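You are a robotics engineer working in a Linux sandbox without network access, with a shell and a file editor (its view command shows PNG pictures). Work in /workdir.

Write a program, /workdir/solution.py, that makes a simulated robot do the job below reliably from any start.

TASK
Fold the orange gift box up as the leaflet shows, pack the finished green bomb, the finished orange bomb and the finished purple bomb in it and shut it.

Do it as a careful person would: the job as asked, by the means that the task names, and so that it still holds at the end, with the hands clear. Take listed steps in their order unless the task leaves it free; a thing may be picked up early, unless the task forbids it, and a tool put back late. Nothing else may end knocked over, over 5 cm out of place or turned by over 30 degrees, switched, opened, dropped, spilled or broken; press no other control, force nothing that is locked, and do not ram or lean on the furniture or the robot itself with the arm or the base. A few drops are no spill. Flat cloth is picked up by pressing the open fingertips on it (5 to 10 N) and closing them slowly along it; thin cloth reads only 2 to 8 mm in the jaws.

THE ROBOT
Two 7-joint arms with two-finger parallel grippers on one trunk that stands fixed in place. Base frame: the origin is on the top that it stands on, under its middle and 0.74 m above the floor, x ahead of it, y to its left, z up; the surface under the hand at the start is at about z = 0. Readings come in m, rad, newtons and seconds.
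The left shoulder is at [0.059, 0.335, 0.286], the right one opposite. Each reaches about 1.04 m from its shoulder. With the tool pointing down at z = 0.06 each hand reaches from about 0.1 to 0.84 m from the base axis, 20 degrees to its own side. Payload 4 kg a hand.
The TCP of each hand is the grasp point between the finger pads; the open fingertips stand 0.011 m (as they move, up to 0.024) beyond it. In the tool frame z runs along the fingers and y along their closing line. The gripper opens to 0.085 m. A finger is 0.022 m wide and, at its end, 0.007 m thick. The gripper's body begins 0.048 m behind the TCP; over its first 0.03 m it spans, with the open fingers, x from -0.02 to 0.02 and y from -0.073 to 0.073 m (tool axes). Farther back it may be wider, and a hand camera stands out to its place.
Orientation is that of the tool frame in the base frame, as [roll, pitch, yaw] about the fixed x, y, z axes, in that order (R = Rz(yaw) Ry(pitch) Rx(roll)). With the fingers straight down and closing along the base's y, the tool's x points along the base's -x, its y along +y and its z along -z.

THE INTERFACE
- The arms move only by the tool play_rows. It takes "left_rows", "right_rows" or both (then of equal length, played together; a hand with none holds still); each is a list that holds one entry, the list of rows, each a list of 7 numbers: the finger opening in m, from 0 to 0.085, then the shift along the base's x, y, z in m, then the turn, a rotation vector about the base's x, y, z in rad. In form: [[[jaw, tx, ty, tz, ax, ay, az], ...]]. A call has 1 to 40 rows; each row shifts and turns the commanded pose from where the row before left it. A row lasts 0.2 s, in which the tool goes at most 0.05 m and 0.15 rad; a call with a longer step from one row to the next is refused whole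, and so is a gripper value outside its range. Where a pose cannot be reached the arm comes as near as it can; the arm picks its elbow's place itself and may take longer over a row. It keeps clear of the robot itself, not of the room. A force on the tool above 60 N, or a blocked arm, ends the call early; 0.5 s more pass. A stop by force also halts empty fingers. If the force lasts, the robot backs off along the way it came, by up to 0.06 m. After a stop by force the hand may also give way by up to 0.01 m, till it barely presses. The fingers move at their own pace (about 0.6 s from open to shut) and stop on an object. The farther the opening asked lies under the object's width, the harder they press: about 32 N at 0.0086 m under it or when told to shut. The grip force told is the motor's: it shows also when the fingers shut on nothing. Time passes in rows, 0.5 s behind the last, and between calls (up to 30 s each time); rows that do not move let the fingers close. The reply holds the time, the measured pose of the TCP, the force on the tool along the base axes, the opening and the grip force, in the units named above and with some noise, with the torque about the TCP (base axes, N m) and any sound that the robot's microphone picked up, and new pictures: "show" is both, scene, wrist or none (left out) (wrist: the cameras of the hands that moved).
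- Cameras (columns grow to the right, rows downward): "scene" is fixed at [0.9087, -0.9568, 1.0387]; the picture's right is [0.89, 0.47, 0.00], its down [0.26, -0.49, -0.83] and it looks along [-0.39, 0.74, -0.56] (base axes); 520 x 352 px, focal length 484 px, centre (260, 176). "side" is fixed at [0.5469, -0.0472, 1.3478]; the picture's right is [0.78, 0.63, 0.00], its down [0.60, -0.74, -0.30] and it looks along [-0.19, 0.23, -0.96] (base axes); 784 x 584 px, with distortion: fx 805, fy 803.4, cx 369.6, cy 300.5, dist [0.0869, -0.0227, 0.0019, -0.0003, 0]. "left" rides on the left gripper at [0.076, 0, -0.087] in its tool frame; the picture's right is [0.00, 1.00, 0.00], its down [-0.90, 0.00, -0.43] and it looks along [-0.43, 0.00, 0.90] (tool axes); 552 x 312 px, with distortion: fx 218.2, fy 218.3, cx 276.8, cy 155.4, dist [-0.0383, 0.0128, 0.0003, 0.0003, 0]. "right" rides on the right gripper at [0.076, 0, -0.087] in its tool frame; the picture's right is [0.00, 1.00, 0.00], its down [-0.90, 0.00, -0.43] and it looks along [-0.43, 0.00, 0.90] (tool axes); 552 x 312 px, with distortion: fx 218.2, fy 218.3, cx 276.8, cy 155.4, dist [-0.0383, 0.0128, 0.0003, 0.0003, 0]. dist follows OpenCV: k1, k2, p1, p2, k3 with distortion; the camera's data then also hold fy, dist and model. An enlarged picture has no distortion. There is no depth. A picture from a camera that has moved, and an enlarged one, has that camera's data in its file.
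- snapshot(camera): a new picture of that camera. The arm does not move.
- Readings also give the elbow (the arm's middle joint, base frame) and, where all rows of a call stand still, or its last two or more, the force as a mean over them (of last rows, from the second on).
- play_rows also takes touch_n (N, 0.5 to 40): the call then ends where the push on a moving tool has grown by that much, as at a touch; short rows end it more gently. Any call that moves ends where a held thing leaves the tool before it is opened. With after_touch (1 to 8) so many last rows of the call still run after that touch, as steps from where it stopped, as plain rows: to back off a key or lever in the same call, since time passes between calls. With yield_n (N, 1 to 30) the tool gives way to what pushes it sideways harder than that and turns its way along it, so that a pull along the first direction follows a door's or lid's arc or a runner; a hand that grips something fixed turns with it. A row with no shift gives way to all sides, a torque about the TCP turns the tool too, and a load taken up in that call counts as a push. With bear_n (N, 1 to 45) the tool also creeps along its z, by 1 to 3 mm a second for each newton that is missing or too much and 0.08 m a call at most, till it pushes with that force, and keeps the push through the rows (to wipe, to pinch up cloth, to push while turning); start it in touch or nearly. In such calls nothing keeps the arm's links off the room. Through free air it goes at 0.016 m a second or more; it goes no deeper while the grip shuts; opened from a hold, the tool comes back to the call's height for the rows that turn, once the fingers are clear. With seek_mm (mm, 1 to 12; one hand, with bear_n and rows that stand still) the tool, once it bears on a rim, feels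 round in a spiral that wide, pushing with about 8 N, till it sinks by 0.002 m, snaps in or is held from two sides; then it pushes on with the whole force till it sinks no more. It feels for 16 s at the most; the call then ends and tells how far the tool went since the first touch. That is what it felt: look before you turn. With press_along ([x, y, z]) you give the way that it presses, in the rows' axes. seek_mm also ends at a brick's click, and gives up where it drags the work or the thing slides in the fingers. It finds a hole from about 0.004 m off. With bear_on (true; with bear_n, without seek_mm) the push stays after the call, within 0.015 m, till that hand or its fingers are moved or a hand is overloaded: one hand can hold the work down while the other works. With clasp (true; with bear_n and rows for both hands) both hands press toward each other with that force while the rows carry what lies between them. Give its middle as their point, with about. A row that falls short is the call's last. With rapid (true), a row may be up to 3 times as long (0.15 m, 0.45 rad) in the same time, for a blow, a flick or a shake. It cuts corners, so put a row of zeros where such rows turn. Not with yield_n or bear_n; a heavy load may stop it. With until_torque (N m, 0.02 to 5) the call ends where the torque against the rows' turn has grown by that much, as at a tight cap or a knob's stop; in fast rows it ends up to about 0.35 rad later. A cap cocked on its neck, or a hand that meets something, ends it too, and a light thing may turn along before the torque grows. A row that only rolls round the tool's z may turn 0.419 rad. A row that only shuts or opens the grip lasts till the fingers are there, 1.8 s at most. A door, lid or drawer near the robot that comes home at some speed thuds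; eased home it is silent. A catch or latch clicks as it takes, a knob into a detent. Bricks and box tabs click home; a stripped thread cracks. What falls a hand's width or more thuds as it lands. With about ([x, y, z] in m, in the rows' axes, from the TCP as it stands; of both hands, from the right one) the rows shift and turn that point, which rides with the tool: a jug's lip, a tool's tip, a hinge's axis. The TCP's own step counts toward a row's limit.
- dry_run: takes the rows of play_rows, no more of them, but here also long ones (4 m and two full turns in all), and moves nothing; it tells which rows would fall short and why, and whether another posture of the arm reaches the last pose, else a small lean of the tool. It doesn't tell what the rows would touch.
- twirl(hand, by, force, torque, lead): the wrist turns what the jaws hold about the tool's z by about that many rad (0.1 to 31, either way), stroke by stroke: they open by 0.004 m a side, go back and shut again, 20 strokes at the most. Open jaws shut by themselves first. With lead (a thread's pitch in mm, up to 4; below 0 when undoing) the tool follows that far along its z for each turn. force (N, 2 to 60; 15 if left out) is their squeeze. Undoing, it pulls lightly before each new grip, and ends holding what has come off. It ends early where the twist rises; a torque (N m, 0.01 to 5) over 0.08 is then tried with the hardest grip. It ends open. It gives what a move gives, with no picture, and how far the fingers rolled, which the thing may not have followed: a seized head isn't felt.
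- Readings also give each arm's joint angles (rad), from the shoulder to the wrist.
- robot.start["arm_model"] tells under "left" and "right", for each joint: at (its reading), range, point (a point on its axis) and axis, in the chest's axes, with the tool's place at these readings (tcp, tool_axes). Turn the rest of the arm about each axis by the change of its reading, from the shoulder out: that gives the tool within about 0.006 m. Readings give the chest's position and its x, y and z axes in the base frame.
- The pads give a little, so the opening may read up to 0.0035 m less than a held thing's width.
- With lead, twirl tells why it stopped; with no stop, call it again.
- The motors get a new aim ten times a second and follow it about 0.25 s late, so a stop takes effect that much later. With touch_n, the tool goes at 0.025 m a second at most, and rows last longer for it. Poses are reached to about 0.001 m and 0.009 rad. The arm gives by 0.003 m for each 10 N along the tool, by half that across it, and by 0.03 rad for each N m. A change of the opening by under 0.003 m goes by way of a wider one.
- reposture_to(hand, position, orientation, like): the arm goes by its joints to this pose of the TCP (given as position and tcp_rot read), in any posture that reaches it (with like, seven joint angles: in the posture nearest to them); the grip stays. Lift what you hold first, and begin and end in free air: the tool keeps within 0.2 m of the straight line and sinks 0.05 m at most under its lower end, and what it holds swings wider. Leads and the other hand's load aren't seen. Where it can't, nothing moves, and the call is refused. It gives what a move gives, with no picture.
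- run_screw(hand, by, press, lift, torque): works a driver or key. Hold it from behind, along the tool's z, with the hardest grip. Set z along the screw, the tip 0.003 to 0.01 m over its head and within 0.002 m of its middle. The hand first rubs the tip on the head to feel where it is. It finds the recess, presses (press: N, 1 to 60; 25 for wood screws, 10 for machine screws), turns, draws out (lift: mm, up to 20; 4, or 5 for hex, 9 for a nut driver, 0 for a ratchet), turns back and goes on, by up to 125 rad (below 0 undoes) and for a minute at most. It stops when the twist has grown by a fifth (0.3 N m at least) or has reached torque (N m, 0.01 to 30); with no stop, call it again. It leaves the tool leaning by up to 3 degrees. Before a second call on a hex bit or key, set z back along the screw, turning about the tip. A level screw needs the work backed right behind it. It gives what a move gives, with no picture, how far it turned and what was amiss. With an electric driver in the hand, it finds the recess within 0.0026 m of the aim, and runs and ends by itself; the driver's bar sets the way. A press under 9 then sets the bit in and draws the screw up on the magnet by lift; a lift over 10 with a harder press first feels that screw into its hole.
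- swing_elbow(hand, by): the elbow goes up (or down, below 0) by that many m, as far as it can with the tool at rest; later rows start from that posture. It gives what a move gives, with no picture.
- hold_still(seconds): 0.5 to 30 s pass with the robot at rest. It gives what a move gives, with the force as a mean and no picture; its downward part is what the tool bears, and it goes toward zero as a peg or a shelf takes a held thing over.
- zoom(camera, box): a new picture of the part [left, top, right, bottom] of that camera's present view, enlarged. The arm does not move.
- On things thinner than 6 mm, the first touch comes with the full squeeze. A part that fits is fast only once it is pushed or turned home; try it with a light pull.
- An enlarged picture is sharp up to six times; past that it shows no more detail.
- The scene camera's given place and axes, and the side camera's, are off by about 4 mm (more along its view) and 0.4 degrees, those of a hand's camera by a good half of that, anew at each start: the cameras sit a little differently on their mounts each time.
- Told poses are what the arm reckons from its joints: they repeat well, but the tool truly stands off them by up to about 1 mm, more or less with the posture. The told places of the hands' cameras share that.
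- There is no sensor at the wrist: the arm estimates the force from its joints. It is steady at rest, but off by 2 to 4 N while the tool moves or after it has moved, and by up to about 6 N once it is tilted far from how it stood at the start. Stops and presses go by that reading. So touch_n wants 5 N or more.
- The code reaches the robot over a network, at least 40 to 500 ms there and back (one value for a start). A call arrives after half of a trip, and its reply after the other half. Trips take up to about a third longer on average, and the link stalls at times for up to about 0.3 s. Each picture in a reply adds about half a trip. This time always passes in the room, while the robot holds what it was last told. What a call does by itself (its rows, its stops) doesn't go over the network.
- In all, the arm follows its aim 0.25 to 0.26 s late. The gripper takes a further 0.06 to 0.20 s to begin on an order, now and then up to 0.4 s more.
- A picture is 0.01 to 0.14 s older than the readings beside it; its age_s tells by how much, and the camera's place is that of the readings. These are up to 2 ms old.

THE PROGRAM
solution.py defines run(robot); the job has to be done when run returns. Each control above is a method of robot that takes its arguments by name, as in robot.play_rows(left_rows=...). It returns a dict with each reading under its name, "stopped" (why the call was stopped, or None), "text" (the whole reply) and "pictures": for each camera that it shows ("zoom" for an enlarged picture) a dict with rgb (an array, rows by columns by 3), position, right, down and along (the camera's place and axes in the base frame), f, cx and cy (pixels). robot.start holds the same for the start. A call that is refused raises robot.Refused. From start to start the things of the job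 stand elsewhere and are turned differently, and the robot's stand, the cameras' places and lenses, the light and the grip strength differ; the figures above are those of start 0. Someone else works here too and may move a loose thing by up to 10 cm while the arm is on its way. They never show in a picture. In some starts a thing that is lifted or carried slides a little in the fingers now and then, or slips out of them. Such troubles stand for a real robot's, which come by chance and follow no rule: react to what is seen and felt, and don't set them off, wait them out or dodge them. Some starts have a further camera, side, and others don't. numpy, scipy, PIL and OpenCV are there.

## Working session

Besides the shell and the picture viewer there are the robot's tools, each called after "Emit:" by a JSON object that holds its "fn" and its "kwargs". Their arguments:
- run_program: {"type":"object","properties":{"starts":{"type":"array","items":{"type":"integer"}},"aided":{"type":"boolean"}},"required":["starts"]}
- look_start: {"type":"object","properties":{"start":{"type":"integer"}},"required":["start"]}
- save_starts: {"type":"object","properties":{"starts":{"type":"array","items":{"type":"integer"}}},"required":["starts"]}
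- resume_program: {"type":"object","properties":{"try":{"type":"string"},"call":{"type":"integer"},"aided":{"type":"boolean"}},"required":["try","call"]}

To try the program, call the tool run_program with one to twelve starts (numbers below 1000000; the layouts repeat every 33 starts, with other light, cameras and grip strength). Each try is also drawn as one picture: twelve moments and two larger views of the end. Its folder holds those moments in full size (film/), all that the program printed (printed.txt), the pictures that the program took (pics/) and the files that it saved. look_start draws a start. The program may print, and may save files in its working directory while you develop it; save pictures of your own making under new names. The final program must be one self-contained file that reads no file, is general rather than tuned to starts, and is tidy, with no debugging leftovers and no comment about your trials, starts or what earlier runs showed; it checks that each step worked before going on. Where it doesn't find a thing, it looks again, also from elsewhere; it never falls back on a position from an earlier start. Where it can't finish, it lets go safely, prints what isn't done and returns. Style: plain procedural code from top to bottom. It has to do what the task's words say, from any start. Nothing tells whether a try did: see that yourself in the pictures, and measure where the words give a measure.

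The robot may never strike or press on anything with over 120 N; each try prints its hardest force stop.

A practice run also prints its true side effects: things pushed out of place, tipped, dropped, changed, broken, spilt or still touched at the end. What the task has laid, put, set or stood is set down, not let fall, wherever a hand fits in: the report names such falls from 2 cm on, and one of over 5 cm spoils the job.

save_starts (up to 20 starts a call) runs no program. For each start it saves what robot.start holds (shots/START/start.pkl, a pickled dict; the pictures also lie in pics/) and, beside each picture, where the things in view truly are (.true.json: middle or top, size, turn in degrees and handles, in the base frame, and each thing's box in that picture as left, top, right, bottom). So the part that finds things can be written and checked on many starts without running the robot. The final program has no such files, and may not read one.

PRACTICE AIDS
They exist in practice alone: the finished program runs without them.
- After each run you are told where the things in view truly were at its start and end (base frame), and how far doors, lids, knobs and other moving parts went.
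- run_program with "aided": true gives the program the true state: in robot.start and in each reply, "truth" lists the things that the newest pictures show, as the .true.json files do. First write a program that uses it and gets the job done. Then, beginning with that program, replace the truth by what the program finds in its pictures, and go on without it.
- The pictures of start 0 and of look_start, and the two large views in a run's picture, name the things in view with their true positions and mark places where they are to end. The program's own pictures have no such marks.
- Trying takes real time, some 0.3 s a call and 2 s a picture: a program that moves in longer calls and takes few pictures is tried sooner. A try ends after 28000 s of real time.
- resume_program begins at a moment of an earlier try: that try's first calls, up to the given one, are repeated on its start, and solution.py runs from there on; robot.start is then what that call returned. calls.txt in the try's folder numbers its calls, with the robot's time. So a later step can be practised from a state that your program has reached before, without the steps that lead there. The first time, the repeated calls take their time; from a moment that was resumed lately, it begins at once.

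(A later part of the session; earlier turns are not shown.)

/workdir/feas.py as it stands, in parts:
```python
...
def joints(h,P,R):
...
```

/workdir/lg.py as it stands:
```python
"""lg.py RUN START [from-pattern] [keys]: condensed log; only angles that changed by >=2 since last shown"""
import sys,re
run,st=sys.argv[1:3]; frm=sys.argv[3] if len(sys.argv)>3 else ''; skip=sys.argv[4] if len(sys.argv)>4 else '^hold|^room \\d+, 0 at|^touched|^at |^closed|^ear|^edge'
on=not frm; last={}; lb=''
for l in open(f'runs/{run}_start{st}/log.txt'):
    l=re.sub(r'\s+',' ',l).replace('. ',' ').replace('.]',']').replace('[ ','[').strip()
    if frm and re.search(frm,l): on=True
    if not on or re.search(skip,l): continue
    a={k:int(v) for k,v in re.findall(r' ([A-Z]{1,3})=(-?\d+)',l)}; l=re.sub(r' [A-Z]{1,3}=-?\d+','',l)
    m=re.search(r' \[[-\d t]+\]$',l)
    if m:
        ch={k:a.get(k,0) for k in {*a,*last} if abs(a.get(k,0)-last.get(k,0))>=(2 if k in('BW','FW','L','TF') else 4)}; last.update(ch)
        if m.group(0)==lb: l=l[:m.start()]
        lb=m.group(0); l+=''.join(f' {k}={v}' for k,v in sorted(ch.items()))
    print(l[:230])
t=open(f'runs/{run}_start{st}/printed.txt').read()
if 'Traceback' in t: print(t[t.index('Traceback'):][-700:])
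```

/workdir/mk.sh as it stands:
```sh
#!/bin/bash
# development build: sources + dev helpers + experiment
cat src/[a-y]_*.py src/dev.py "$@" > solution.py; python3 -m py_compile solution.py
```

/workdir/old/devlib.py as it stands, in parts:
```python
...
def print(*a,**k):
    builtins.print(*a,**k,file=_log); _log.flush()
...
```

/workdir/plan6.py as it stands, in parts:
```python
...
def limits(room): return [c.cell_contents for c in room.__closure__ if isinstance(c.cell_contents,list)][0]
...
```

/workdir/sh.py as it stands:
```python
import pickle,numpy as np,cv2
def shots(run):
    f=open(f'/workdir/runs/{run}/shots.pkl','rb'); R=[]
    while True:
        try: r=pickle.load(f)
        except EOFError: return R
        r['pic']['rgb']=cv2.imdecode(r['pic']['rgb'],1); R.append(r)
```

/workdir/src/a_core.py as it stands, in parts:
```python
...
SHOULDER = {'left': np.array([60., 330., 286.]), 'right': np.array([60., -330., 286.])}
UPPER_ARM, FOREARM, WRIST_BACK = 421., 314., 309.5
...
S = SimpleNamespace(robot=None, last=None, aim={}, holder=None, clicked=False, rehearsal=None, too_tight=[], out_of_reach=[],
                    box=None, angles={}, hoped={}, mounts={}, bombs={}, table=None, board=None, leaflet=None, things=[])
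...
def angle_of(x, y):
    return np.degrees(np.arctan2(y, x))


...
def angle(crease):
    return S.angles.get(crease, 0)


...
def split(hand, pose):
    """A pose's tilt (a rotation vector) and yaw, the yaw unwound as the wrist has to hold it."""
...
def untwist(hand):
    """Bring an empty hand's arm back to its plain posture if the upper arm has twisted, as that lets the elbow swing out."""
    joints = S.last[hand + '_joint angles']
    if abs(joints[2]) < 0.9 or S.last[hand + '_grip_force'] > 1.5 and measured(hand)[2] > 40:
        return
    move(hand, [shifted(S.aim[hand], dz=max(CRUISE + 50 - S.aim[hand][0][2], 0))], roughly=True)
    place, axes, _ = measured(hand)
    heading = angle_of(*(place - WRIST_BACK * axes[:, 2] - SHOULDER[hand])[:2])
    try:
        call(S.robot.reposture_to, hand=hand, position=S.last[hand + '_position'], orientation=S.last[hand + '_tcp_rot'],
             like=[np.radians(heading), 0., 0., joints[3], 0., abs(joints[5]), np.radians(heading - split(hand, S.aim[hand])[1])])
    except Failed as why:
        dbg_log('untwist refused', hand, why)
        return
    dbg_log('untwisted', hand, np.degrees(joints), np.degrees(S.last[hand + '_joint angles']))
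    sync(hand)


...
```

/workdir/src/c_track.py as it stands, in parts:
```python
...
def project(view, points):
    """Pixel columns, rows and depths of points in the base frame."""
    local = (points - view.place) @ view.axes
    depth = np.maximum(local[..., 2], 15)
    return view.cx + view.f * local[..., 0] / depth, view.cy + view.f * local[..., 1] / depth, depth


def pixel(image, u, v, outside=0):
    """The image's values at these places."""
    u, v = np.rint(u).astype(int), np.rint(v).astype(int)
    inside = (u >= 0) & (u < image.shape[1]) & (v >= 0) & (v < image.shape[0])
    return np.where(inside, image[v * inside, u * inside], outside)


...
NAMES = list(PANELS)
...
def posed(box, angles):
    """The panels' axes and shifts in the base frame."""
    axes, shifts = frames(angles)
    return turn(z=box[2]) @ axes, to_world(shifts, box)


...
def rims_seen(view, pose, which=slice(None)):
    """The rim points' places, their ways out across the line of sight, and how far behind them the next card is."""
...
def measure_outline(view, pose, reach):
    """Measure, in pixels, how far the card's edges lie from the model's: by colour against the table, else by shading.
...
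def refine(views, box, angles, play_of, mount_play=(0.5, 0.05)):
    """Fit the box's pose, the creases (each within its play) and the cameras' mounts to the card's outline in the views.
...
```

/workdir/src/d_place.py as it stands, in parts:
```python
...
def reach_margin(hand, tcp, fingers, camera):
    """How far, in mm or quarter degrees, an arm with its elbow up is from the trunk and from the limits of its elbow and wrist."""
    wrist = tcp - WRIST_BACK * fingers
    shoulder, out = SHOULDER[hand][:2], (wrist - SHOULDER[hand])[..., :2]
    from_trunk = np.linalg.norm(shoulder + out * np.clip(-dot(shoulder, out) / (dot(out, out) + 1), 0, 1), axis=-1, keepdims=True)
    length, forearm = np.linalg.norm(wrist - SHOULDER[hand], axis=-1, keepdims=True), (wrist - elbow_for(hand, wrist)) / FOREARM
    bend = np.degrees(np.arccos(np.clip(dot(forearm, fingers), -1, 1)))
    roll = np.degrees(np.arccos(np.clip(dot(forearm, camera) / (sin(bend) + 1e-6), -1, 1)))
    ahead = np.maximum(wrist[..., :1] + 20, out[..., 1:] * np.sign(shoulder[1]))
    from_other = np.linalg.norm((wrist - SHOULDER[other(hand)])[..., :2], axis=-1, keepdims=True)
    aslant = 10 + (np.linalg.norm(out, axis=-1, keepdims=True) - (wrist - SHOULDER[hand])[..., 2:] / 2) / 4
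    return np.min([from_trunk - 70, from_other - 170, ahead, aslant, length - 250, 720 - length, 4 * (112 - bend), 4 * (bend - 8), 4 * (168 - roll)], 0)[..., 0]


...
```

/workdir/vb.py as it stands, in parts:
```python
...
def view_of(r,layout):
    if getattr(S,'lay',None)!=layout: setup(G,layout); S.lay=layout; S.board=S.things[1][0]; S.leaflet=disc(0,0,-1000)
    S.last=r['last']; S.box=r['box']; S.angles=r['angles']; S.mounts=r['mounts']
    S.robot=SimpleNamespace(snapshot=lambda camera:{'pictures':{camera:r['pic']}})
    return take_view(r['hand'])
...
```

```bash
cd /workdir && python3 - <<'E'
def sub(f,a,b):
    s=open(f).read(); assert s.count(a)==1,(f,a); open(f,'w').write(s.replace(a,b))
sub('src/a_core.py',"""    heading = angle_of(*(place - WRIST_BACK * axes[:, 2] - SHOULDER[hand])[:2])
""","""    heading = angle_of(*(place - WRIST_BACK * axes[:, 2] - SHOULDER[hand])[:2])
    first, last = np.radians([heading, split(hand, S.aim[hand])[1] - heading]) * -np.sign(SHOULDER[hand][1])
""")
sub('src/a_core.py',"like=[np.radians(heading), 0., 0., joints[3], 0., abs(joints[5]), np.radians(heading - split(hand, S.aim[hand])[1])])",
"like=[float(a) for a in (first, 0, 0, joints[3], 0, abs(joints[5]), last)])")
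sub('src/a_core.py',"position=S.last[hand + '_position'], orientation=S.last[hand + '_tcp_rot'],","position=list(S.last[hand + '_position']), orientation=list(S.last[hand + '_tcp_rot']),")
sub('src/d_place.py',"""    aslant = 10 + (np.linalg.norm(out, axis=-1, keepdims=True) - (wrist - SHOULDER[hand])[..., 2:] / 2) / 4
    return np.min([from_trunk - 70, from_other - 170, ahead, aslant, length - 250,""",
"""    from_behind = np.minimum(np.linalg.norm(out, axis=-1, keepdims=True) - (wrist - SHOULDER[hand])[..., 2:] / 2, wrist[..., :1] - abs(wrist[..., 1:2]) + 520)
    return np.min([from_trunk - 70, from_other - 170, ahead, 10 + from_behind / 4, length - 250,""")
sub('src/d_place.py','''"""How far, in mm or quarter degrees, an arm with its elbow up is from the trunk and from the limits of its elbow and wrist."""''',
'''"""How far, in mm or quarter degrees, an arm with its elbow up is from the trunk, from the unseen room behind it and from its joints' limits."""''')
E
./mk.sh watch.py; (python3 mock3.py 25 14 18 10 > /tmp/a.txt 2>&1 & python3 mock3.py 30 26 22 31 > /tmp/b.txt 2>&1; wait); cat /tmp/a.txt /tmp/b.txt
```

```text
==== layout 25 The box is folded, packed and shut.
R
  room -42, 15 at [ 290 -220 56.5] ppppppRpRppppRpppRpR creas-fron creas-back (back wall (175, 38, 30) -1 [1, -1])R stand-wall
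  room -28, 26 at [ 250 -188 89.5]  stand-wall
  room -31, 25 at [192.5 260 65 ] Rcc turni-ears
  room -97, 26 at [217.5 58 122 ] cR turni-ears creas-side rolli-side
  room -180, 24 at [ 225 -169 88] cR creas-side rolli-side
  room -13, 25 at [ 245 -189 90.5] c turni-wing
  room -89, 25 at [ 270 -178 78] c turni-wing creas-the
  room -63, 24 at [275 -72 -57.5] cRc (grip green left 0 -28) packi-gree (grip orange left 0 -108) packi-oran (grip purple left 0 -148)R packi-purp bendi-lid shutt-the
  cpu 54 clock 1433 
  ! q7 carry_to<put_in (-293, 'l', array([250., -64., 298.])) 
  ! WALL carry_to<put_in (-146, 'l', array([272., -74.,  79.])) 
  ! q4 carry_to<put_in (-404, 'l', array([272., -74.,  56.])) 
  ! q5 carry_to<put_in (-2292, 'l', array([272., -74.,  62.])) 
  ! q6 carry_to<put_in (-81, 'l', array([270., -75., 117.])) 
  ! q2 carry_to<put_in (-448, 'l', array([272., -74.,  44.])) 
  ! q3 carry_to<put_in (-1979, 'l', array([272., -74.,  50.])) 
  ! q5 put_in<pack (-944, 'l', array([272., -74.,  44.])) 
  ! q4 put_in<pack (-416, 'l', array([272., -74.,  44.])) 
  ! q4 pack<attempt (-208, 'l', array([237., -96., 225.])) 
  ! q3 untwist<travel (-3376, 'l', array([237., -96., 257.])) 
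  ! q6 untwist<travel (-498, 'l', array([237., -96., 350.])) 
  ! WALL untwist<travel (-67, 'l', array([237., -96., 350.])) 
  ! q2 untwist<travel (-155, 'l', array([237., -96., 319.])) 
  ! q4 travel<views_from_above (-137, 'l', array([237., -96., 350.])) 
  ! q4 travel<make_room (-128, 'l', array([332.,  76., 390.])) 
  ! q6 travel<make_room (-131, 'l', array([195., 122., 240.])) 
  ! q6 bend_lid<bend (-129, 'l', array([195., 122., 270.])) 
  ! q4 bend_lid<bend (-136, 'l', array([411., -43., 266.])) 
  ! q6 shut_lid<shut (-121, 'l', array([195., 117., 240.])) 
  ! q4 shut_lid<shut (-121, 'l', array([303., -95., 220.]))
==== layout 14 The box is folded, packed and shut.
R
  room -28, 12 at [ 285 -214 52] ppppppRRpR creas-fron creas-back (back wall (215, 25, 30) -1 [1, -1]) stand-wall
  room -11, 26 at [ 260 -183 89.5]  stand-wall
  room -30, 25 at [230 177 78] cRc turni-ears
  room -205, 25 at [267.5 58 115 ] c turni-ears creas-side rolli-side
  room -130, 25 at [ 272.5 -128 89.5] cR creas-side rolli-side turni-wing
  room -68, 25 at [ 280 -129 78] c turni-wing creas-the
  room -79, 24 at [322.5 37 125 ] c (grip green left 0 -5) packi-gree (grip orange left 0 -5) packi-oran (grip purple left 0 35) packi-purp bendi-lid shutt-the
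  cpu 43 clock 1144 
  ! reach travel<stand_back_wall (-1, 'r', array([ 212., -316.,  300.])) 
  ! reach travel<fold_back_wall (-1, 'r', array([ 211., -317.,  300.]))
==== layout 18 The box is folded, packed and shut.
R
  room -40, 26 at [415 349 95] ppppppp creas-fron creas-back (back wall (175, 25, 0) -1 [-1, 1])R stand-wall stand-wall
  room -132, 25 at [312.5 268 78 ] cR turni-ears
  room -42, 25 at [275 366 88] c turni-ears
  room 8, 21 at [230 342 92] cRc creas-side rolli-side
  room -26, 24 at [295 280 82.5] ccR creas-side rolli-side turni-wing
  room -32, 24 at [295 294 92] c turni-wing
  room -9, 24 at [300 200 93.5] cR creas-the
  room -50, 24 at [322.5 192 109 ] c (grip green left 10 29) packi-gree (grip orange left 20 49)RR packi-oran (grip purple left 20 79)R packi-purp bendi-lid shutt-the
  cpu 62 clock 1265 
  ! reach travel<carry (-34, 'r', array([282., 314., 300.])) 
  ! reach carry<carry_into (-4, 'r', array([282., 314., 223.])) 
  ! reach travel<views_from_above (-34, 'r', array([282., 314., 300.]))
==== layout 10 The box is folded, packed and shut.
R
  room -83, 24 at [ 352.5 -217 70.5] ppppppRp creas-fron creas-back (back wall (175, 25, 0) 1 [1, 1])R stand-wall
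  room -18, 26 at [ 317.5 -223 89.5]  stand-wall
  room -6, 25 at [ 322.5 -251 76.5] cc turni-ears
  room -34, 24 at [ 327.5 -214 90.5] cR turni-ears creas-side rolli-side creas-side rolli-side turni-wing
  room -4, 24 at [ 325 -220 86.5] c turni-wing creas-the
  room -58, 24 at [ 287.5 -222 68 ] c (grip green right 20 -42)R packi-gree (grip orange right 10 -42)RR packi-oran (grip purple right 10 -22) packi-purpR bendi-lid shutt-the
  cpu 36 clock 1133 
  ! reach fold_front_wall<held (-18, 'l', array([ 497., -237.,  154.])) 
  ! reach travel<views_from_above (-4, 'l', array([ 379., -234.,  300.]))
==== layout 30 The box is folded, packed and shut.
R
  room -32, 15 at [297.5 206 118 ] ppppppppppRppppRppppR creas-fron creas-back (back wall (215, 38, -45) 1 [-1, -1])R stand-wall
  room -13, 25 at [250 198 90.5]  stand-wall
  room -53, 24 at [255 222 76.5] RcR turni-ears
  room -97, 20 at [260 360 85] c turni-ears
  room -15, 20 at [225 182 90.5] cR creas-side rolli-side
  room -62, 24 at [272.5 309 72 ] c creas-side rolli-side turni-wing
  room -31, 27 at [262.5 342 90.5] RRcR turni-wing
  room -38, 24 at [247.5 165 90.5] c creas-the
  room -68, 17 at [275 223 113.5] c (grip green left 20 34) packi-gree (grip orange left 20 74)R packi-oran (grip purple right 0 24) packi-purp bendi-lid shutt-the
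  cpu 65 clock 1535 
  ! reach travel<push_blank (-40, 'r', array([319., 307., 300.])) 
  ! q6 travel<push_blank (-53, 'r', array([300., -41., 390.])) 
  ! reach travel<views_from_above (-10, 'r', array([337., 263., 300.])) 
  ! q6 travel<views_from_above (-98, 'r', array([312., 265., 300.])) 
  ! q6 travel<park (-118, 'r', array([ 330., -512.,  324.])) 
  ! q6 push_blank<push_blank (-33, 'r', array([ 82., 119., 147.])) 
  ! q6 travel<make_room (-86, 'r', array([256.,  12., 240.])) 
  ! q6 hold_down<hold_back_wall (-114, 'r', array([198., 181.,  10.])) 
  ! q6 let_go<held (-182, 'r', array([257., 100., 240.])) 
  ! q6 hold_down<hold_side_flap (-127, 'r', array([394.,  11.,   2.])) 
  ! hit hold_down<hold_side_flap (-13, 'r', array([402.,  -2.,  64.])) 
  ! hit fold_front_wall<held (-36, 'l', array([346., 167.,  41.])) 
  ! hit let_go<held (-11, 'r', array([396.,  11.,   9.])) 
  ! q6 hold_down<hold_floor (-158, 'r', array([266., 288.,  10.])) 
  ! q6 fold_ears<held (-17, 'r', array([277., 152., 191.])) 
  ! q6 fold_ear<fold_ears (-6, 'r', array([247., 155., 101.])) 
  ! q6 lift_edge<crease_side (-104, 'r', array([249., -85., 124.])) 
  ! q6 crease_side<held (-104, 'r', array([249., -90., 154.])) 
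  ! q6 square_front_wall<held (-56, 'r', array([280., -19., 223.])) 
  ! q6 square_back_wall<held (-59, 'r', array([217., -14., 243.])) 
  ! q6 roll_side<held (-79, 'r', array([236.,  91.,  66.])) 
  ! q6 seat_tab<held (-78, 'r', array([236.,  78.,  48.])) 
  ! q6 travel<carry (-73, 'r', array([299., -38., 270.])) 
  ! q6 carry<carry_into (-98, 'r', array([312., 265.,  69.])) 
  ! q6 untwist<travel (-177, 'r', array([257., 100., 276.])) 
  ! q6 fold_wing<held (-135, 'r', array([246., 266., 127.])) 
  ! q6 crease_tuck<held (-102, 'r', array([134., 116., 152.])) 
  ! q6 travel<pick_up (-97, 'r', array([ 229., -433.,  295.])) 
  ! q6 pick_up<pack (-101, 'r', array([ 229., -433.,  169.])) 
  ! reach pick_up<pack (-39, 'r', array([ 229., -433.,   50.])) 
  ! reach close_on_bomb<pick_up (-38, 'r', array([ 229., -433.,   54.])) 
  ! q6 close_on_bomb<pick_up (-94, 'r', array([ 229., -433.,   54.])) 
  ! q6 carry_to<put_in (-101, 'r', array([ 229., -433.,  201.])) 
  ! q6 put_in<pack (-7, 'r', array([282., 226., 155.])) 
  ! q6 pack<attempt (-5, 'r', array([299., 234., 190.])) 
  ! q6 bend_lid<bend (-38, 'r', array([281.,  46., 179.])) 
  ! q6 shut_lid<shut (-38, 'r', array([283.,  45., 180.]))
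==== layout 26 The box is folded, packed and shut.
R
  room -46, 25 at [ 397.5 -117 102 ] pppppp creas-fron creas-back (back wall (175, 38, 30) -1 [1, -1]) stand-wall
  room -6, 26 at [ 365 -140 91] pppRppRR stand-wall turni-ears
  room -248, 24 at [ 377.5 -106 79.5] c turni-ears creas-side rolli-side
  room 10, 26 at [ 375 -106 89] c creas-side rolli-side turni-wing turni-wing creas-the
  room -23, 24 at [ 342.5 -166 72.5] c (grip green left 10 32) packi-gree (grip orange right 20 -68)R packi-oran (grip purple right 10 -28) packi-purp bendi-lid shutt-the
  cpu 45 clock 1173 
  ! reach pick_up<pack (-15, 'l', array([197., 434.,  49.])) 
  ! reach close_on_bomb<pick_up (-13, 'l', array([197., 434.,  53.])) 
  ! reach travel<views_from_above (-4, 'l', array([ 389., -181.,  300.]))
==== layout 22 The box is folded, packed and shut.
R
  room -54, 24 at [ 350 -217 69] pppR creas-fron creas-back (back wall (175, 38, 30) 1 [1, 1]) stand-wall
  room -20, 26 at [ 312.5 -220 89.5]  stand-wall
  room -6, 26 at [ 317.5 -242 75 ] cc turni-ears
  room -28, 24 at [ 327.5 -214 90.5] c turni-ears creas-side rolli-side creas-side rolli-side turni-wing
  room -4, 25 at [ 322.5 -228 86.5] Rc turni-wing creas-the
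  room -55, 24 at [ 285 -228 68] c (grip green right 20 -62) packi-gree (grip orange right 10 -42)R packi-oran (grip purple right 10 -22) packi-purp bendi-lid shutt-the
  cpu 33 clock 1022 
  ! reach fold_front_wall<held (-20, 'l', array([ 494., -243.,  154.])) 
  ! q6 fold_front_wall<held (-21, 'l', array([468., -48., 240.])) 
  ! q6 travel<carry (-98, 'l', array([ 375., -201.,  223.])) 
  ! q6 carry<carry_into (-105, 'l', array([ 375., -201.,   68.])) 
  ! q6 travel<views_from_above (-97, 'l', array([ 375., -201.,  262.])) 
  ! q6 travel<make_room (-78, 'l', array([408., -58., 240.])) 
  ! q6 fold_ears<held (-26, 'l', array([402., -52., 182.])) 
  ! q6 fold_ear<fold_ears (-25, 'l', array([265., -27.,  27.])) 
  ! q6 hold_down<hold_floor (-18, 'l', array([379., -24., 235.])) 
  ! q6 fold_wing<held (-83, 'l', array([ 300., -156.,  127.])) 
  ! q6 crease_tuck<held (-90, 'l', array([ 274., -178.,  202.])) 
  ! q6 travel<park (-77, 'l', array([408., -58., 300.])) 
  ! q6 bend_lid<bend (-84, 'l', array([ 253., -124.,   54.])) 
  ! q6 shut_lid<shut (-84, 'l', array([ 254., -124.,   54.]))
==== layout 31 The box is folded, packed and shut.
R
  room -40, 24 at [ 350 -217 69] pppp creas-fron creas-back (back wall (175, 38, 30) 1 [1, 1])R stand-wall
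  room -25, 26 at [ 312.5 -223 89.5]  stand-wall
  room -10, 26 at [ 317.5 -242 75 ] cc turni-ears
  room -28, 24 at [ 327.5 -214 90.5] c turni-ears creas-side rolli-side creas-side rolli-side turni-wing
  room -4, 25 at [ 322.5 -228 86.5] c turni-wing creas-the
  room -55, 19 at [ 285 -217 68] c (grip green right 20 -12)RR packi-gree (grip orange right 20 -22) packi-oranR (grip purple right 10 -22)R packi-purp bendi-lid shutt-the
  cpu 38 clock 1060 
  ! reach travel<push_blank (-33, 'l', array([ 283., -313.,  300.])) 
  ! reach travel<views_from_above (-17, 'l', array([ 337., -271.,  300.])) 
  ! reach fold_front_wall<held (-25, 'l', array([ 498., -246.,  154.])) 
  ! reach travel<carry (-4, 'l', array([ 411., -214.,  300.]))
```

```bash
cd /workdir && python3 lg.py 065 175 | cut -c1-200 | head -90; cat plan13.py | head -40; cat vb7.py
```

```text
#8 survey 0.95 t=31 err[-1.3 -1.3 0.5] [([0.8, 0.8, -1.8, 0.1, 1.5, -1.9]), ([2.7, 0.3, -3.9, -1.2, 3.2, -2.3])]
green [195 300 37.5] 0.59
purple [206 119 37.5] 0.63
orange [200 209 37.5] 0.71
room -85, 24 at [350 -217 69] [182 -135 119]
pushed to [164.7 -154.9 114.2] l [-80 -136 130] F[-2 1 0] g0 [164 -149 114]
#10 look 0.96 t=60 err[-1.3 -2 0.7]
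pushed to [172.7 -255.7 96.7] l [167 -84 130] F[0 1 1] g0 [186 -231 104]
#12 look 0.97 t=85 err[-1.5 -0.9 -0.1]
pushed to [205.5 -308.2 87.1] l [261 -28 131] F[-2 0 0] g0 [215 -294 90]
#14 look 0.95 t=107 err[-1.2 -1.5 0.4]
pushed to [253.7 -305.1 74.8] l [188 65 130] F[-1 -0 1] g0 [250 -310 75]
#16 look 0.98 t=126 err[-0.5 -2.1 -0.2]
pushed to [275 -190 101.4] r [-262 -27 130] F[-2 -0 -2] g0 [277 -190 96]
#18 look 0.99 t=155 err[-1.1 -0.9 0.5]
pushed to [343.1 -206.2 70 ] l [189 66 130] F[-2 -0 -0] g0 [332 -219 69]
#20 look 1.00 t=180 err[-0.6 -1.4 0.2]
pushed to [312.4 -251.4 74.8] l [166 85 131] F[-0 0 0] g0 [313 -246 73]
#22 look 0.99 t=198 err[-0.6 -1.2 0.4]
pushed to [349.8 -297.5 69.3] l [141 216 130] F[-1 1 -1] g0 [349 -294 67]
#24 look 1.00 t=216 err[-0.5 -1.6 0.2]
pushed to [362.3 -212.4 70.9] r [-263 -28 130] F[-0 -1 -2] g0 [368 -222 69]
#26 look 0.99 t=240 err[-0.2 -1.6 0.4]
pushed to [372 -195.1 70.7] r [-262 -29 129] F[-0 -1 -3] g0 [372 -200 71]
#28 look 1.00 t=260 err[-0.7 -1.2 0.1]
pushed to [359.5 -221.1 74.6] l [165 84 131] F[-1 1 -1] g0 [360 -217 74]
#30 look 0.99 t=277 err[-0.7 -1 -0.1]
#32 look 0.97 t=283 err[-0.3 -0.7 -0.2]
front crease -1 1
#33 look 0.90 t=290 err[-0.8 -0.6 -0.1]
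lifted r [-40 -138 -0] F[-1 -1 0] g0 [360 -218 74] FW=20
#35 look 0.97 t=327 err[0.1 -0.5 -0.2]/20
== creasing the front wall
#37 look 0.97 t=327 err[0.1 -0.5 -0.2]
#38 look 0.94 t=336 err[-0.2 -0.8 -0.1]
#40 look 0.96 t=354 err[0.3 -1.4 -0 ]/22/23/23
== creasing the back wall [356 -218 74 t23] BW=23 FW=22
#42 look 0.96 t=354 err[0.3 -1.3 -0 ]
back wall (175, 25, 0) 1 [1, 1]
#43 look 0.90 t=364 err[1.5 0.1 -0.2]/0
stood l [112 230 111] F[0 -1 1] g0 [356 -219 72] BW=75
held l [49 11 25] F[-0 5 7] g0 [357 -219 72] BW=154 L=2 LBE=-44 RBE=-44
#45 look 0.90 t=430 err[0.7 -0.4 0.4]/91/1 E++=-19/-23 E-+=-19/-23
== standing the back wall up [357 -221 70] BW=91 L=0 LBE=-23 RBE=-23 TF=-3
room -24, 26 at [312.5 -220 89.5]
#47 look 0.92 t=442 err[0.3 -0.4 0.5]
front wall (175, 25, 0) 1 1
#48 look 0.72 t=449 err[1.3 -1.7 0.5]
STOP a pose is out of reach left hand out of reach, approached as far as the arm can: row 12 (row 12: joint 4 at its end (1 is at the shoulder); short by 0.008 m and 0.035 rad)
FAILED standing the front wall up: a pose is out of reach [357 -220 70]
STOP a pose is out of reach left hand out of reach, approached as far as the arm can: row 2 (row 2: joint 4 at its end (1 is at the shoulder); short by 0.015 m and 0.0 rad)
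STOP a pose is out of reach left hand out of reach, approached as far as the arm can: row 2 (row 2: joint 4 at its end (1 is at the shoulder); short by 0.015 m and 0.0 rad)
STOP a pose is out of reach left hand out of reach, approached as far as the arm can: row 2 (row 2: joint 4 at its end (1 is at the shoulder); short by 0.015 m and 0.0 rad)
#50 look 0.93 t=484 err[-1 -1.7 0.6]/21 E+-=4/0 E--=0/0
== standing the front wall up [357 -221 70]
room -24, 26 at [312.5 -223 89.5]
#52 look 0.93 t=500 err[-0.3 -0.8 0.5]
front wall (175, 25, 0) 1 1
#53 look 0.53 t=507 err[-0.3 -0.8 0.5]
FAILED standing the front wall up: the box is not as expected
#55 look 0.92 t=534 err[-0.4 -1.2 0.5]
== standing the front wall up [356 -223 70]
room -25, 26 at [312.5 -223 89.5]
#57 look 0.93 t=545 err[0.3 -0.6 0.4]
front wall (175, 25, 0) 1 1
#58 look 0.63 t=552 err[1.3 -0.7 0.5]
STOP a pose is out of reach left hand out of reach, approached as far as the arm can: row 12 (row 12: joint 4 at its end (1 is at the shoulder); short by 0.01 m and 0.052 rad)
FAILED standing the front wall up: a pose is out of reach
STOP a pose is out of reach left hand out of reach, approached as far as the arm can: row 2 (row 2: joint 4 at its end (1 is at the shoulder); short by 0.015 m and 0.0 rad)
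STOP a pose is out of reach left hand out of reach, approached as far as the arm can: row 2 (row 2: joint 4 at its end (1 is at the shoulder); short by 0.015 m and 0.0 rad)
STOP a pose is out of reach left hand out of reach, approached as far as the arm can: row 2 (row 2: joint 4 at its end (1 is at the shoulder); short by 0.015 m and 0.0 rad)
#60 look 0.94 t=585 err[-0.5 -1.2 0.6]/21 E+-=3/0 E--=2/0
== standing the front wall up [355 -225 70]
room -25, 26 at [312.5 -226 89.5]
#62 look 0.92 t=597 err[0.2 -0.4 0.5]
front wall (175, 25, 0) 1 1
#63 look 0.66 t=604 err[1.1 -0.5 0.5]
STOP a pose is out of reach left hand out of reach, approached as far as the arm can: row 12 (row 12: joint 4 at its end (1 is at the shoulder); short by 0.01 m and 0.052 rad)
FAILED standing the front wall up: a pose is out of reach
STOP a pose is out of reach left hand out of reach, approached as far as the arm can: row 2 (row 2: joint 4 at its end (1 is at the shoulder); short by 0.015 m and 0.0 rad)
STOP a pose is out of reach left hand out of reach, approached as far as the arm can: row 2 (row 2: joint 4 at its end (1 is at the shoulder); short by 0.015 m and 0.0 rad)
STOP a pose is out of reach left hand out of reach, approached as far as the arm can: row 2 (row 2: joint 4 at its end (1 is at the shoulder); short by 0.015 m and 0.0 rad)
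#65 look 0.93 t=637 err[-0.9 -1.7 0.5]/21 E+-=6/0 E--=1/0
== standing the front wall up [355 -226 70]
end
clock 654.2 {'green': array([442., 330., 38]), 'orange': array([359., 294., 38]), 'purple': array([276., 258., 38])}
"""margins of the first stages on true layouts"""
import sys,time,world
G=world.loadG(); globals().update({k:v for k,v in G.items() if not k.startswith('__')}); np.set_printoptions(precision=0,suppress=True,linewidth=200)
class Stop(Exception): pass
def mr(room,slack=5):
    g,m=best_place(room); print('  now %.0f best %.0f at'%(room(S.box[None])[0],m),g); S.box=g
G['make_room']=mr
def held(hold,steps,hoped): print('     ',hold[0].__name__,hold[1:],[(s[0].__name__,s[1:]) for s in steps]); S.angles.update(hoped)
G['held']=held
for N in map(int,sys.argv[1:]):
    world.setup(G,N); S.angles={}; print('layout',N,S.box); raise_walls(); turn_ears_in()
import sys,numpy as np,cv2
from sh import shots
exec(open('solution.py').read().split('# ---- development only')[0])
tiles=[]
for run,ids in (('065_start165',(94,96,100,101)),('065_start179',None),('065_start182',None),('065_start191',None),('065_start173',None)):
    R=shots(run)
    if ids is None:
        ids=[i for i,r in enumerate(R) if r['truth'] and 'orange' in r['bombs'] and r['bombs']['orange'][2]<60 and r['box'] is not None and abs(to_box(r['bombs']['orange'],r['box'])[:2]).max()<50][-2:]
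    for i in ids:
        r=R[i]; p=r['pic']; P=to_world([0,0,20],r['box'])/1000-p['position']; z=P@p['along']; u=int(p['cx']+p['f']*(P@p['right'])/z); v=int(p['cy']+p['f']*(P@p['down'])/z)
        im=cv2.copyMakeBorder(p['rgb'],200,200,200,200,0)[v+140:v+260,u+130:u+270]; tiles.append(cv2.resize(im[...,::-1],None,fx=2.3,fy=2.3,interpolation=cv2.INTER_CUBIC))
while len(tiles)%4: tiles.append(0*tiles[0])
cv2.imwrite('v/a.png',np.vstack([np.hstack(tiles[i:i+4]) for i in range(0,len(tiles),4)]))
```

```bash
cd /workdir && sed -n 1,195p src/c_track.py; cat vb.py | head -30
```

```text
# ---------------------------------------------------------------- pictures

def project(view, points):
    """Pixel columns, rows and depths of points in the base frame."""
    local = (points - view.place) @ view.axes
    depth = np.maximum(local[..., 2], 15)
    return view.cx + view.f * local[..., 0] / depth, view.cy + view.f * local[..., 1] / depth, depth


def pixel(image, u, v, outside=0):
    """The image's values at these places."""
    u, v = np.rint(u).astype(int), np.rint(v).astype(int)
    inside = (u >= 0) & (u < image.shape[1]) & (v >= 0) & (v < image.shape[0])
    return np.where(inside, image[v * inside, u * inside], outside)


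def aim_camera(view, mount):
    """Correct the camera's told pose by a shift and a turn in its own axes."""
    place, axes = view.told
    view.place, view.axes = place + axes @ mount[:3], axes @ turn(*mount[3:])


def robot_balls(hand):
    """Balls (x, y, z, radius) that cover what a hand's camera may see of the robot."""
    def link(a, b, radius):
        return np.linspace([*a, radius], [*b, radius], 12)

    tcp, axes, gap = measured(other(hand))
    balls = np.concatenate([HAND_BALLS, [[0, side * gap / 2, z, 24] for side in (1, -1) for z in (15, 40)]])
    parts = [np.c_[tcp + (balls[:, :3] * [1, 1, -1] + [0, 0, 24]) @ axes.T, balls[:, 3]], link([0, 0, 20], [0, 0, 500], 35)]
    for name in HANDS:
        parts += [link(SHOULDER[name] * [1, 1, 0.1], SHOULDER[name], 55), link(SHOULDER[name], 1000 * np.array(S.last[name + '_elbow']), 55)]
    return np.concatenate(parts)


def unhidden(view):
    """The pixels that the robot does not hide."""
    v, u = np.indices(view.rgb.shape[:2])
    aside = abs(u - view.cx) - 1.9 * measured(view.hand)[2] / 2
    free = (v < 180 + 0.6 * np.maximum(aside - 35, 0)) & (v < 286)
    if holds_bomb(view.hand):
        free &= np.hypot(u - view.cx, v - 205) > 62
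    else:
        free |= (aside < -12) & (v < 286)
    free, balls = (free & (view.rgb.sum(-1) > 0)).astype(np.uint8), robot_balls(view.hand)
    for u, v, depth, radius in zip(*project(view, balls[:, :3]), balls[:, 3]):
        if depth > 60:
            cv2.circle(free, (int(u), int(v)), int(view.f * (radius + 8) / depth), 0, -1)
    return cv2.erode(free, np.ones((3, 3), np.uint8)) > 0


def read_colours(view):
    """Measure the picture's colours against the bare table's and tell card (1) from what is surely no card (-1)."""
    v, u = np.indices(view.free.shape)
    rays = np.stack([u - view.cx, v - view.cy, 0 * u + view.f], -1) @ view.axes.T
    spots = view.place - rays * view.place[2] / np.minimum(rays[..., 2:], -1)
    view.over_table = on_map(S.table, spots[..., 0], spots[..., 1]) > 5
    colours = view.rgb[view.over_table & view.free]
    if len(colours) < 500:
        raise Failed('the table is not in view')
    blueness = colours[:, 2] / (colours[:, 0] + 20)
    view.colour = cv2.GaussianBlur(view.rgb / np.median(colours[blueness >= np.quantile(blueness, 0.6)], 0), (0, 0), 0.6) + 0.01
    red, green, blue = np.moveaxis(view.colour, -1, 0)
    card = (green < 0.68 * red) & (blue < 0.47 * red) & (red > 0.3)
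    clear = ((green > 0.74 * red) | (blue > 0.6 * red)) & (red > 0.35)
    view.card = (card.astype(np.float32) - clear) * view.free
    standing = np.clip((0.475 - green / red) / 0.05, -1, 1) * (view.card > 0)  # card that stands upright shows a deeper orange
    view.evidence = np.float32(np.dstack([np.where(view.over_table, view.card, np.minimum(view.card, 0)), 0.6 * standing * view.over_table]))
    view.chroma, view.shade = (red - blue) / (red + blue + 0.1), np.log(red)


def take_view(hand):
    """A new picture of a hand's camera, without distortion."""
    shot = dbg_snap(S.robot.snapshot(camera=hand))['pictures'][hand]
    dbg_shot(hand, shot)
    lens = np.array([[shot['f'], 0, shot['cx']], [0, shot.get('fy', shot['f']), shot['cy']], [0, 0, 1]])
    even = np.array([[shot['f'], 0, shot['cx']], [0, shot['f'], shot['cy']], [0, 0, 1]])
    view = SimpleNamespace(hand=hand, f=shot['f'], cx=shot['cx'], cy=shot['cy'],
                           told=(1000 * np.array(shot['position']), np.array([shot['right'], shot['down'], shot['along']]).T),
                           rgb=cv2.undistort(np.float32(shot['rgb']), lens, np.array(shot.get('dist', np.zeros(5))), None, even))
    aim_camera(view, S.mounts[hand])
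    view.free = unhidden(view)
    read_colours(view)
    return view


# ---------------------------------------------------------------- following the box

NAMES = list(PANELS)
MOVED_BY = np.array([[hangs_on(panel, crease) for crease in NAMES] for panel in NAMES])


def make_rims():
    """Points along the panels' outlines (panel, place, direction, way out), and each panel's sides as half planes."""
    rims, sides = [], []
    for index, name in enumerate(NAMES):
        outline = np.array([[x, y, 0.] for x, y in PANELS[name][3]])
        points, directions = along_outline(outline, 9)
        outward = np.cross(directions, [0, 0, 1])
        outward *= np.sign(((points - outline.mean(0)) * outward).sum(1))[:, None]
        rims.append(np.c_[np.full(len(points), index), points, directions, outward])
        sides.append(np.resize(np.unique(np.c_[outward[:, :2], (points * outward).sum(1)].round(3), axis=0), (8, 3)))
    rims = np.concatenate(rims)
    return rims[:, 0].astype(int), rims[:, 1:4], rims[:, 4:7], rims[:, 7:], np.array(sides)


RIM_PANEL, RIM_POINT, RIM_ALONG, RIM_OUT, PANEL_SIDES = make_rims()


def posed(box, angles):
    """The panels' axes and shifts in the base frame."""
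    axes, shifts = frames(angles)
    return turn(z=box[2]) @ axes, to_world(shifts, box)


def first_hit(view, pose, points):
    """How far behind each point its ray from the camera first meets the card."""
    axes, shifts = pose
    start = np.einsum('kj,kji->ki', view.place - shifts, axes)[:, None]
    rays = (points - view.place) @ axes
    share = -start[..., 2] / (rays[..., 2] + 1e-9)
    spots = start[..., :2] + share[..., None] * rays[..., :2]
    met = (spots @ PANEL_SIDES[..., :2].transpose(0, 2, 1) < PANEL_SIDES[:, None, :, 2] + 0.5).all(-1) & (share > 0)
    return (np.where(met, share, np.inf).min(0) - 1) * np.linalg.norm(points - view.place, axis=1)


def rims_seen(view, pose, which=slice(None)):
    """The rim points' places, their ways out across the line of sight, and how far behind them the next card is."""
    axes, shifts = pose[0][RIM_PANEL[which]], pose[1][RIM_PANEL[which]]
    points, along, outward = (np.einsum('nij,nj->ni', axes, part[which]) for part in (RIM_POINT, RIM_ALONG, RIM_OUT))
    across = np.cross(points + shifts - view.place, along)
    across *= np.sign((across * outward).sum(1, keepdims=True)) / (np.linalg.norm(across, axis=1, keepdims=True) + 1e-9)
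    points += shifts + HALF_CARD * axes[..., 2] * np.sign((across * axes[..., 2]).sum(1, keepdims=True))
    return points, across, np.minimum(first_hit(view, pose, points + 1.5 * across), first_hit(view, pose, points + 6 * across))


def across_picture(view, points, across):
    """Where points lie in the picture, the direction of `across` there, and the pixels that a millimetre along it makes."""
    u, v, _ = project(view, points)
    normal = (across @ view.axes)[:, :2]
    length = np.linalg.norm(normal, axis=1)
    return u, v, normal / length[:, None], view.f / ((points - view.place) @ view.axes[:, 2] * length)


def measure_outline(view, pose, reach):
    """Measure, in pixels, how far the card's edges lie from the model's: by colour against the table, else by shading.

    Returns the rim points found, their places, ways out, pixels a mm and distances, and how many of the outline's points were met and sought."""
    points, across, behind = rims_seen(view, pose)
    u, v, normal, scale = across_picture(view, points, across)
    offsets = np.arange(-reach - 3, reach + 3.1, 0.5)
    us, vs = np.float32(u[:, None] + offsets * normal[:, :1]), np.float32(v[:, None] + offsets * normal[:, 1:])
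    chroma, shade = (cv2.remap(image, us, vs, cv2.INTER_LINEAR) for image in (view.chroma, view.shade))
    card, free = pixel(view.card, us, vs), pixel(view.free, us, vs, False)
    inside = (card[:, :-12] > 0) & free[:, 6:-6] & free[:, 12:]
    against_table = inside & (card[:, 12:] < 0) & np.isinf(behind)[:, None]
    shaded = ~against_table.any(1, keepdims=True) & (reach < 6)
    step = np.where(shaded, abs(shade[:, 4:-8] - shade[:, 8:-4]) / 2, chroma[:, 4:-8] - chroma[:, 8:-4])
    edges = np.where(shaded, inside, against_table)
    best = np.clip((step * edges / (1 + (offsets[6:-6] / reach) ** 2)).argmax(1), 1, step.shape[1] - 2)
    before, peak, after = (step[np.arange(len(best)), best + shift] for shift in (-1, 0, 1))
    distance = offsets[6 + best] + 0.5 * np.clip((before - after) / np.minimum(2 * (before - 2 * peak + after), -1e-6), -1, 1)
    shown = (behind > 8) & (scale > 0) & free[:, len(offsets) // 2]
    found = shown & edges[np.arange(len(best)), best] & (peak > 0.08)
    sought = shown & np.isinf(behind) & pixel(view.over_table, u, v, False)
    return np.flatnonzero(found), points[found], across[found], scale[found], distance[found], (found & sought & (abs(distance) < 1.5)).sum(), sought.sum()


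def refine(views, box, angles, play_of, mount_play=(0.5, 0.05)):
    """Fit the box's pose, the creases (each within its play) and the cameras' mounts to the card's outline in the views.

    Returns these and the share of the outline that was met."""
    start = np.array([*box, *(angles.get(name, 0) for name in NAMES), *S.mounts['left'], *S.mounts['right']], float)
    stiffness = 1 / np.array([50, 50, 20, *(play_of[name] for name in NAMES), *np.tile(np.repeat(mount_play, 3), 2)]) ** 2
    state, mount_at = start.copy(), {'left': slice(-12, -6), 'right': slice(-6, None)}
    hinges, hinge_axes = (np.array([[*PANELS[name][part], 0.] for name in NAMES]) for part in (1, 2))
    for reach in (12, 12, 8, 8, 5, 5, 3, 3, 3):
        pose = posed(state[:3], dict(zip(NAMES, state[3:])))
        hinge, hinge_axis = np.einsum('kij,kj->ki', pose[0], hinges) + pose[1], np.einsum('kij,kj->ki', pose[0], hinge_axes)
        normal, pull, met, total = np.diag(stiffness), stiffness * (start - state), 0, 0
        for view in views:
            aim_camera(view, state[mount_at[view.hand]])
            rim, points, across, scale, distance, hits, sought = measure_outline(view, pose, reach)
            slope = np.zeros((len(rim), len(state)))
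            slope[:, :2] = across[:, :2]
            slope[:, 2] = np.radians(np.cross(points - [*state[:2], 0], across)[:, 2])
            slope[:, 3:-12] = np.radians((np.cross(points[:, None] - hinge, across[:, None]) * hinge_axis).sum(-1)) * MOVED_BY[RIM_PANEL[rim]]
            slope[:, mount_at[view.hand]] = -np.c_[across @ view.axes, np.radians(np.cross(points - view.place, across) @ view.axes)]
            slope *= scale[:, None]
            weight = 1 / (1 + (3.5 * distance / reach) ** 2)
            normal += (slope.T * weight) @ slope
            pull += (slope.T * weight) @ distance
            met, total = met + hits, total + sought
from sh import *; from world import *
G=loadG(); globals().update({k:v for k,v in G.items() if not k.startswith('__')})
np.set_printoptions(precision=1,suppress=True,linewidth=220)
G['dbg_snap']=lambda r:r; G['dbg_shot']=lambda *a:None
def view_of(r,layout):
    if getattr(S,'lay',None)!=layout: setup(G,layout); S.lay=layout; S.board=S.things[1][0]; S.leaflet=disc(0,0,-1000)
    S.last=r['last']; S.box=r['box']; S.angles=r['angles']; S.mounts=r['mounts']
    S.robot=SimpleNamespace(snapshot=lambda camera:{'pictures':{camera:r['pic']}})
    return take_view(r['hand'])
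def bomb_top(views,colour,near,rim=0.27):
    tilts=np.r_[[[0,0]],lattice((62,85,110,135),range(0,360,10))]
    tops=np.c_[sin(tilts[:,0])*cos(tilts[:,1]),sin(tilts[:,0])*sin(tilts[:,1]),cos(tilts[:,0])]
    centres,spots,total=near+lattice(range(-8,9),range(-8,9),(0,3)),lattice(*[np.linspace(-1.25,1.25,26)]*2),0
    for view in views:
        ray=(near-view.place)/np.linalg.norm(near-view.place)
        right=np.cross(view.axes[:,1],ray); right/=np.linalg.norm(right)
        across=spots@[right,np.cross(ray,right)]
        depth=1-(spots**2).sum(1,keepdims=True)
        expected=np.where(depth>0,np.clip(((across-np.sqrt(abs(depth))*ray)@tops.T+rim)/0.1,-1,1),-1)
        image=np.float32(bomb_pixels(view,colour))
        u,v,d=project(view,near)
        found=np.argwhere(image>0)[:,::-1]; found=found[np.hypot(*(found-[u,v]).T)<1.35*BOMB_RADIUS*view.f/d]
        if len(found)>20: cv2.fillConvexPoly(image,cv2.convexHull(np.int32(found)),1)
        total=total+pixel(image,*project(view,centres[:,None]+BOMB_RADIUS*across)[:2])@expected/314/len(views)
    i,j=np.unravel_index(total[:,1:].argmax(),total[:,1:].shape)
    return centres[i],tilts[j+1],total[:,1:].max()-total[:,0].max(),total.max()
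if __name__=='__main__':
  for st in (100,101,103,109,114,117,118,122):
    R=shots(f'061_start{st}'); lay=st%33
    for i,r in enumerate(R):
```

```bash
cd /workdir && cat > vc1.py <<'E'
from vb import *
import cv2
R=shots('065_start175'); tiles=[]
for i in (47,52,57,62):
    r=R[i]; v=view_of(r,10); t=r['truth']; S.hoped={}
    box,found,m,met=refine([v],r['box'],{n:angle(n) for n in NAMES},dict.fromkeys(NAMES,2.5))
    im=cv2.resize(np.uint8(v.rgb)[...,::-1],None,fx=1.6,fy=1.6); pose=posed(box,found)
    pts,across,behind=rims_seen(v,pose); u,w,_=project(v,pts); rim,p2,_,_,d,hits,sought=measure_outline(v,pose,3)
    ok=set(rim[abs(d)<1.5])
    for k in np.flatnonzero(np.isinf(behind)&pixel(v.free,u,w,False)&pixel(v.over_table,u,w,False)): cv2.circle(im,(int(u[k]*1.6),int(w[k]*1.6)),2,(0,255,0) if k in ok else (255,0,0),-1)
    print(i,met,hits,sought,{k:round(a) for k,a in r['angles'].items() if abs(a)>2},{k:round(a) for k,a in t['angles'].items() if abs(a)>2}); tiles.append(im)
cv2.imwrite('v/a.png',np.vstack([np.hstack(tiles[:2]),np.hstack(tiles[2:])]))
E
python3 vc1.py
```

```text
47 0.6666666666666666 34 51 {'front': 22, 'back': 89, 'lid': 5, ('ear', 1, 1): -19, ('ear', -1, 1): -19} {'front': 21, 'back': 91, 'tuck': -3, ('ear', 1, 1): -23, ('ear', -1, 1): -23}
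52 0.5370370370370371 29 55 {'front': 21, 'back': 89, 'lid': 4, ('ear', 1, 1): -19, ('ear', 1, -1): 4, ('ear', -1, 1): -19} {'front': 21, 'back': 91, 'tuck': -3, ('ear', 1, 1): -23, ('ear', -1, 1): -23}
57 0.6521739130434783 29 45 {'front': 21, 'back': 88, 'lid': 5, ('ear', 1, 1): -19, ('ear', 1, -1): 4, ('ear', -1, 1): -19} {'front': 21, 'back': 91, 'tuck': -3, ('ear', 1, 1): -23, ('ear', -1, 1): -23}
62 0.6666666666666666 33 52 {'front': 22, 'back': 88, 'lid': 5, ('ear', 1, 1): -19, ('ear', 1, -1): 3, ('ear', -1, 1): -19} {'front': 21, 'back': 90, 'tuck': -3, ('ear', 1, 1): -23, ('ear', -1, 1): -23}
```

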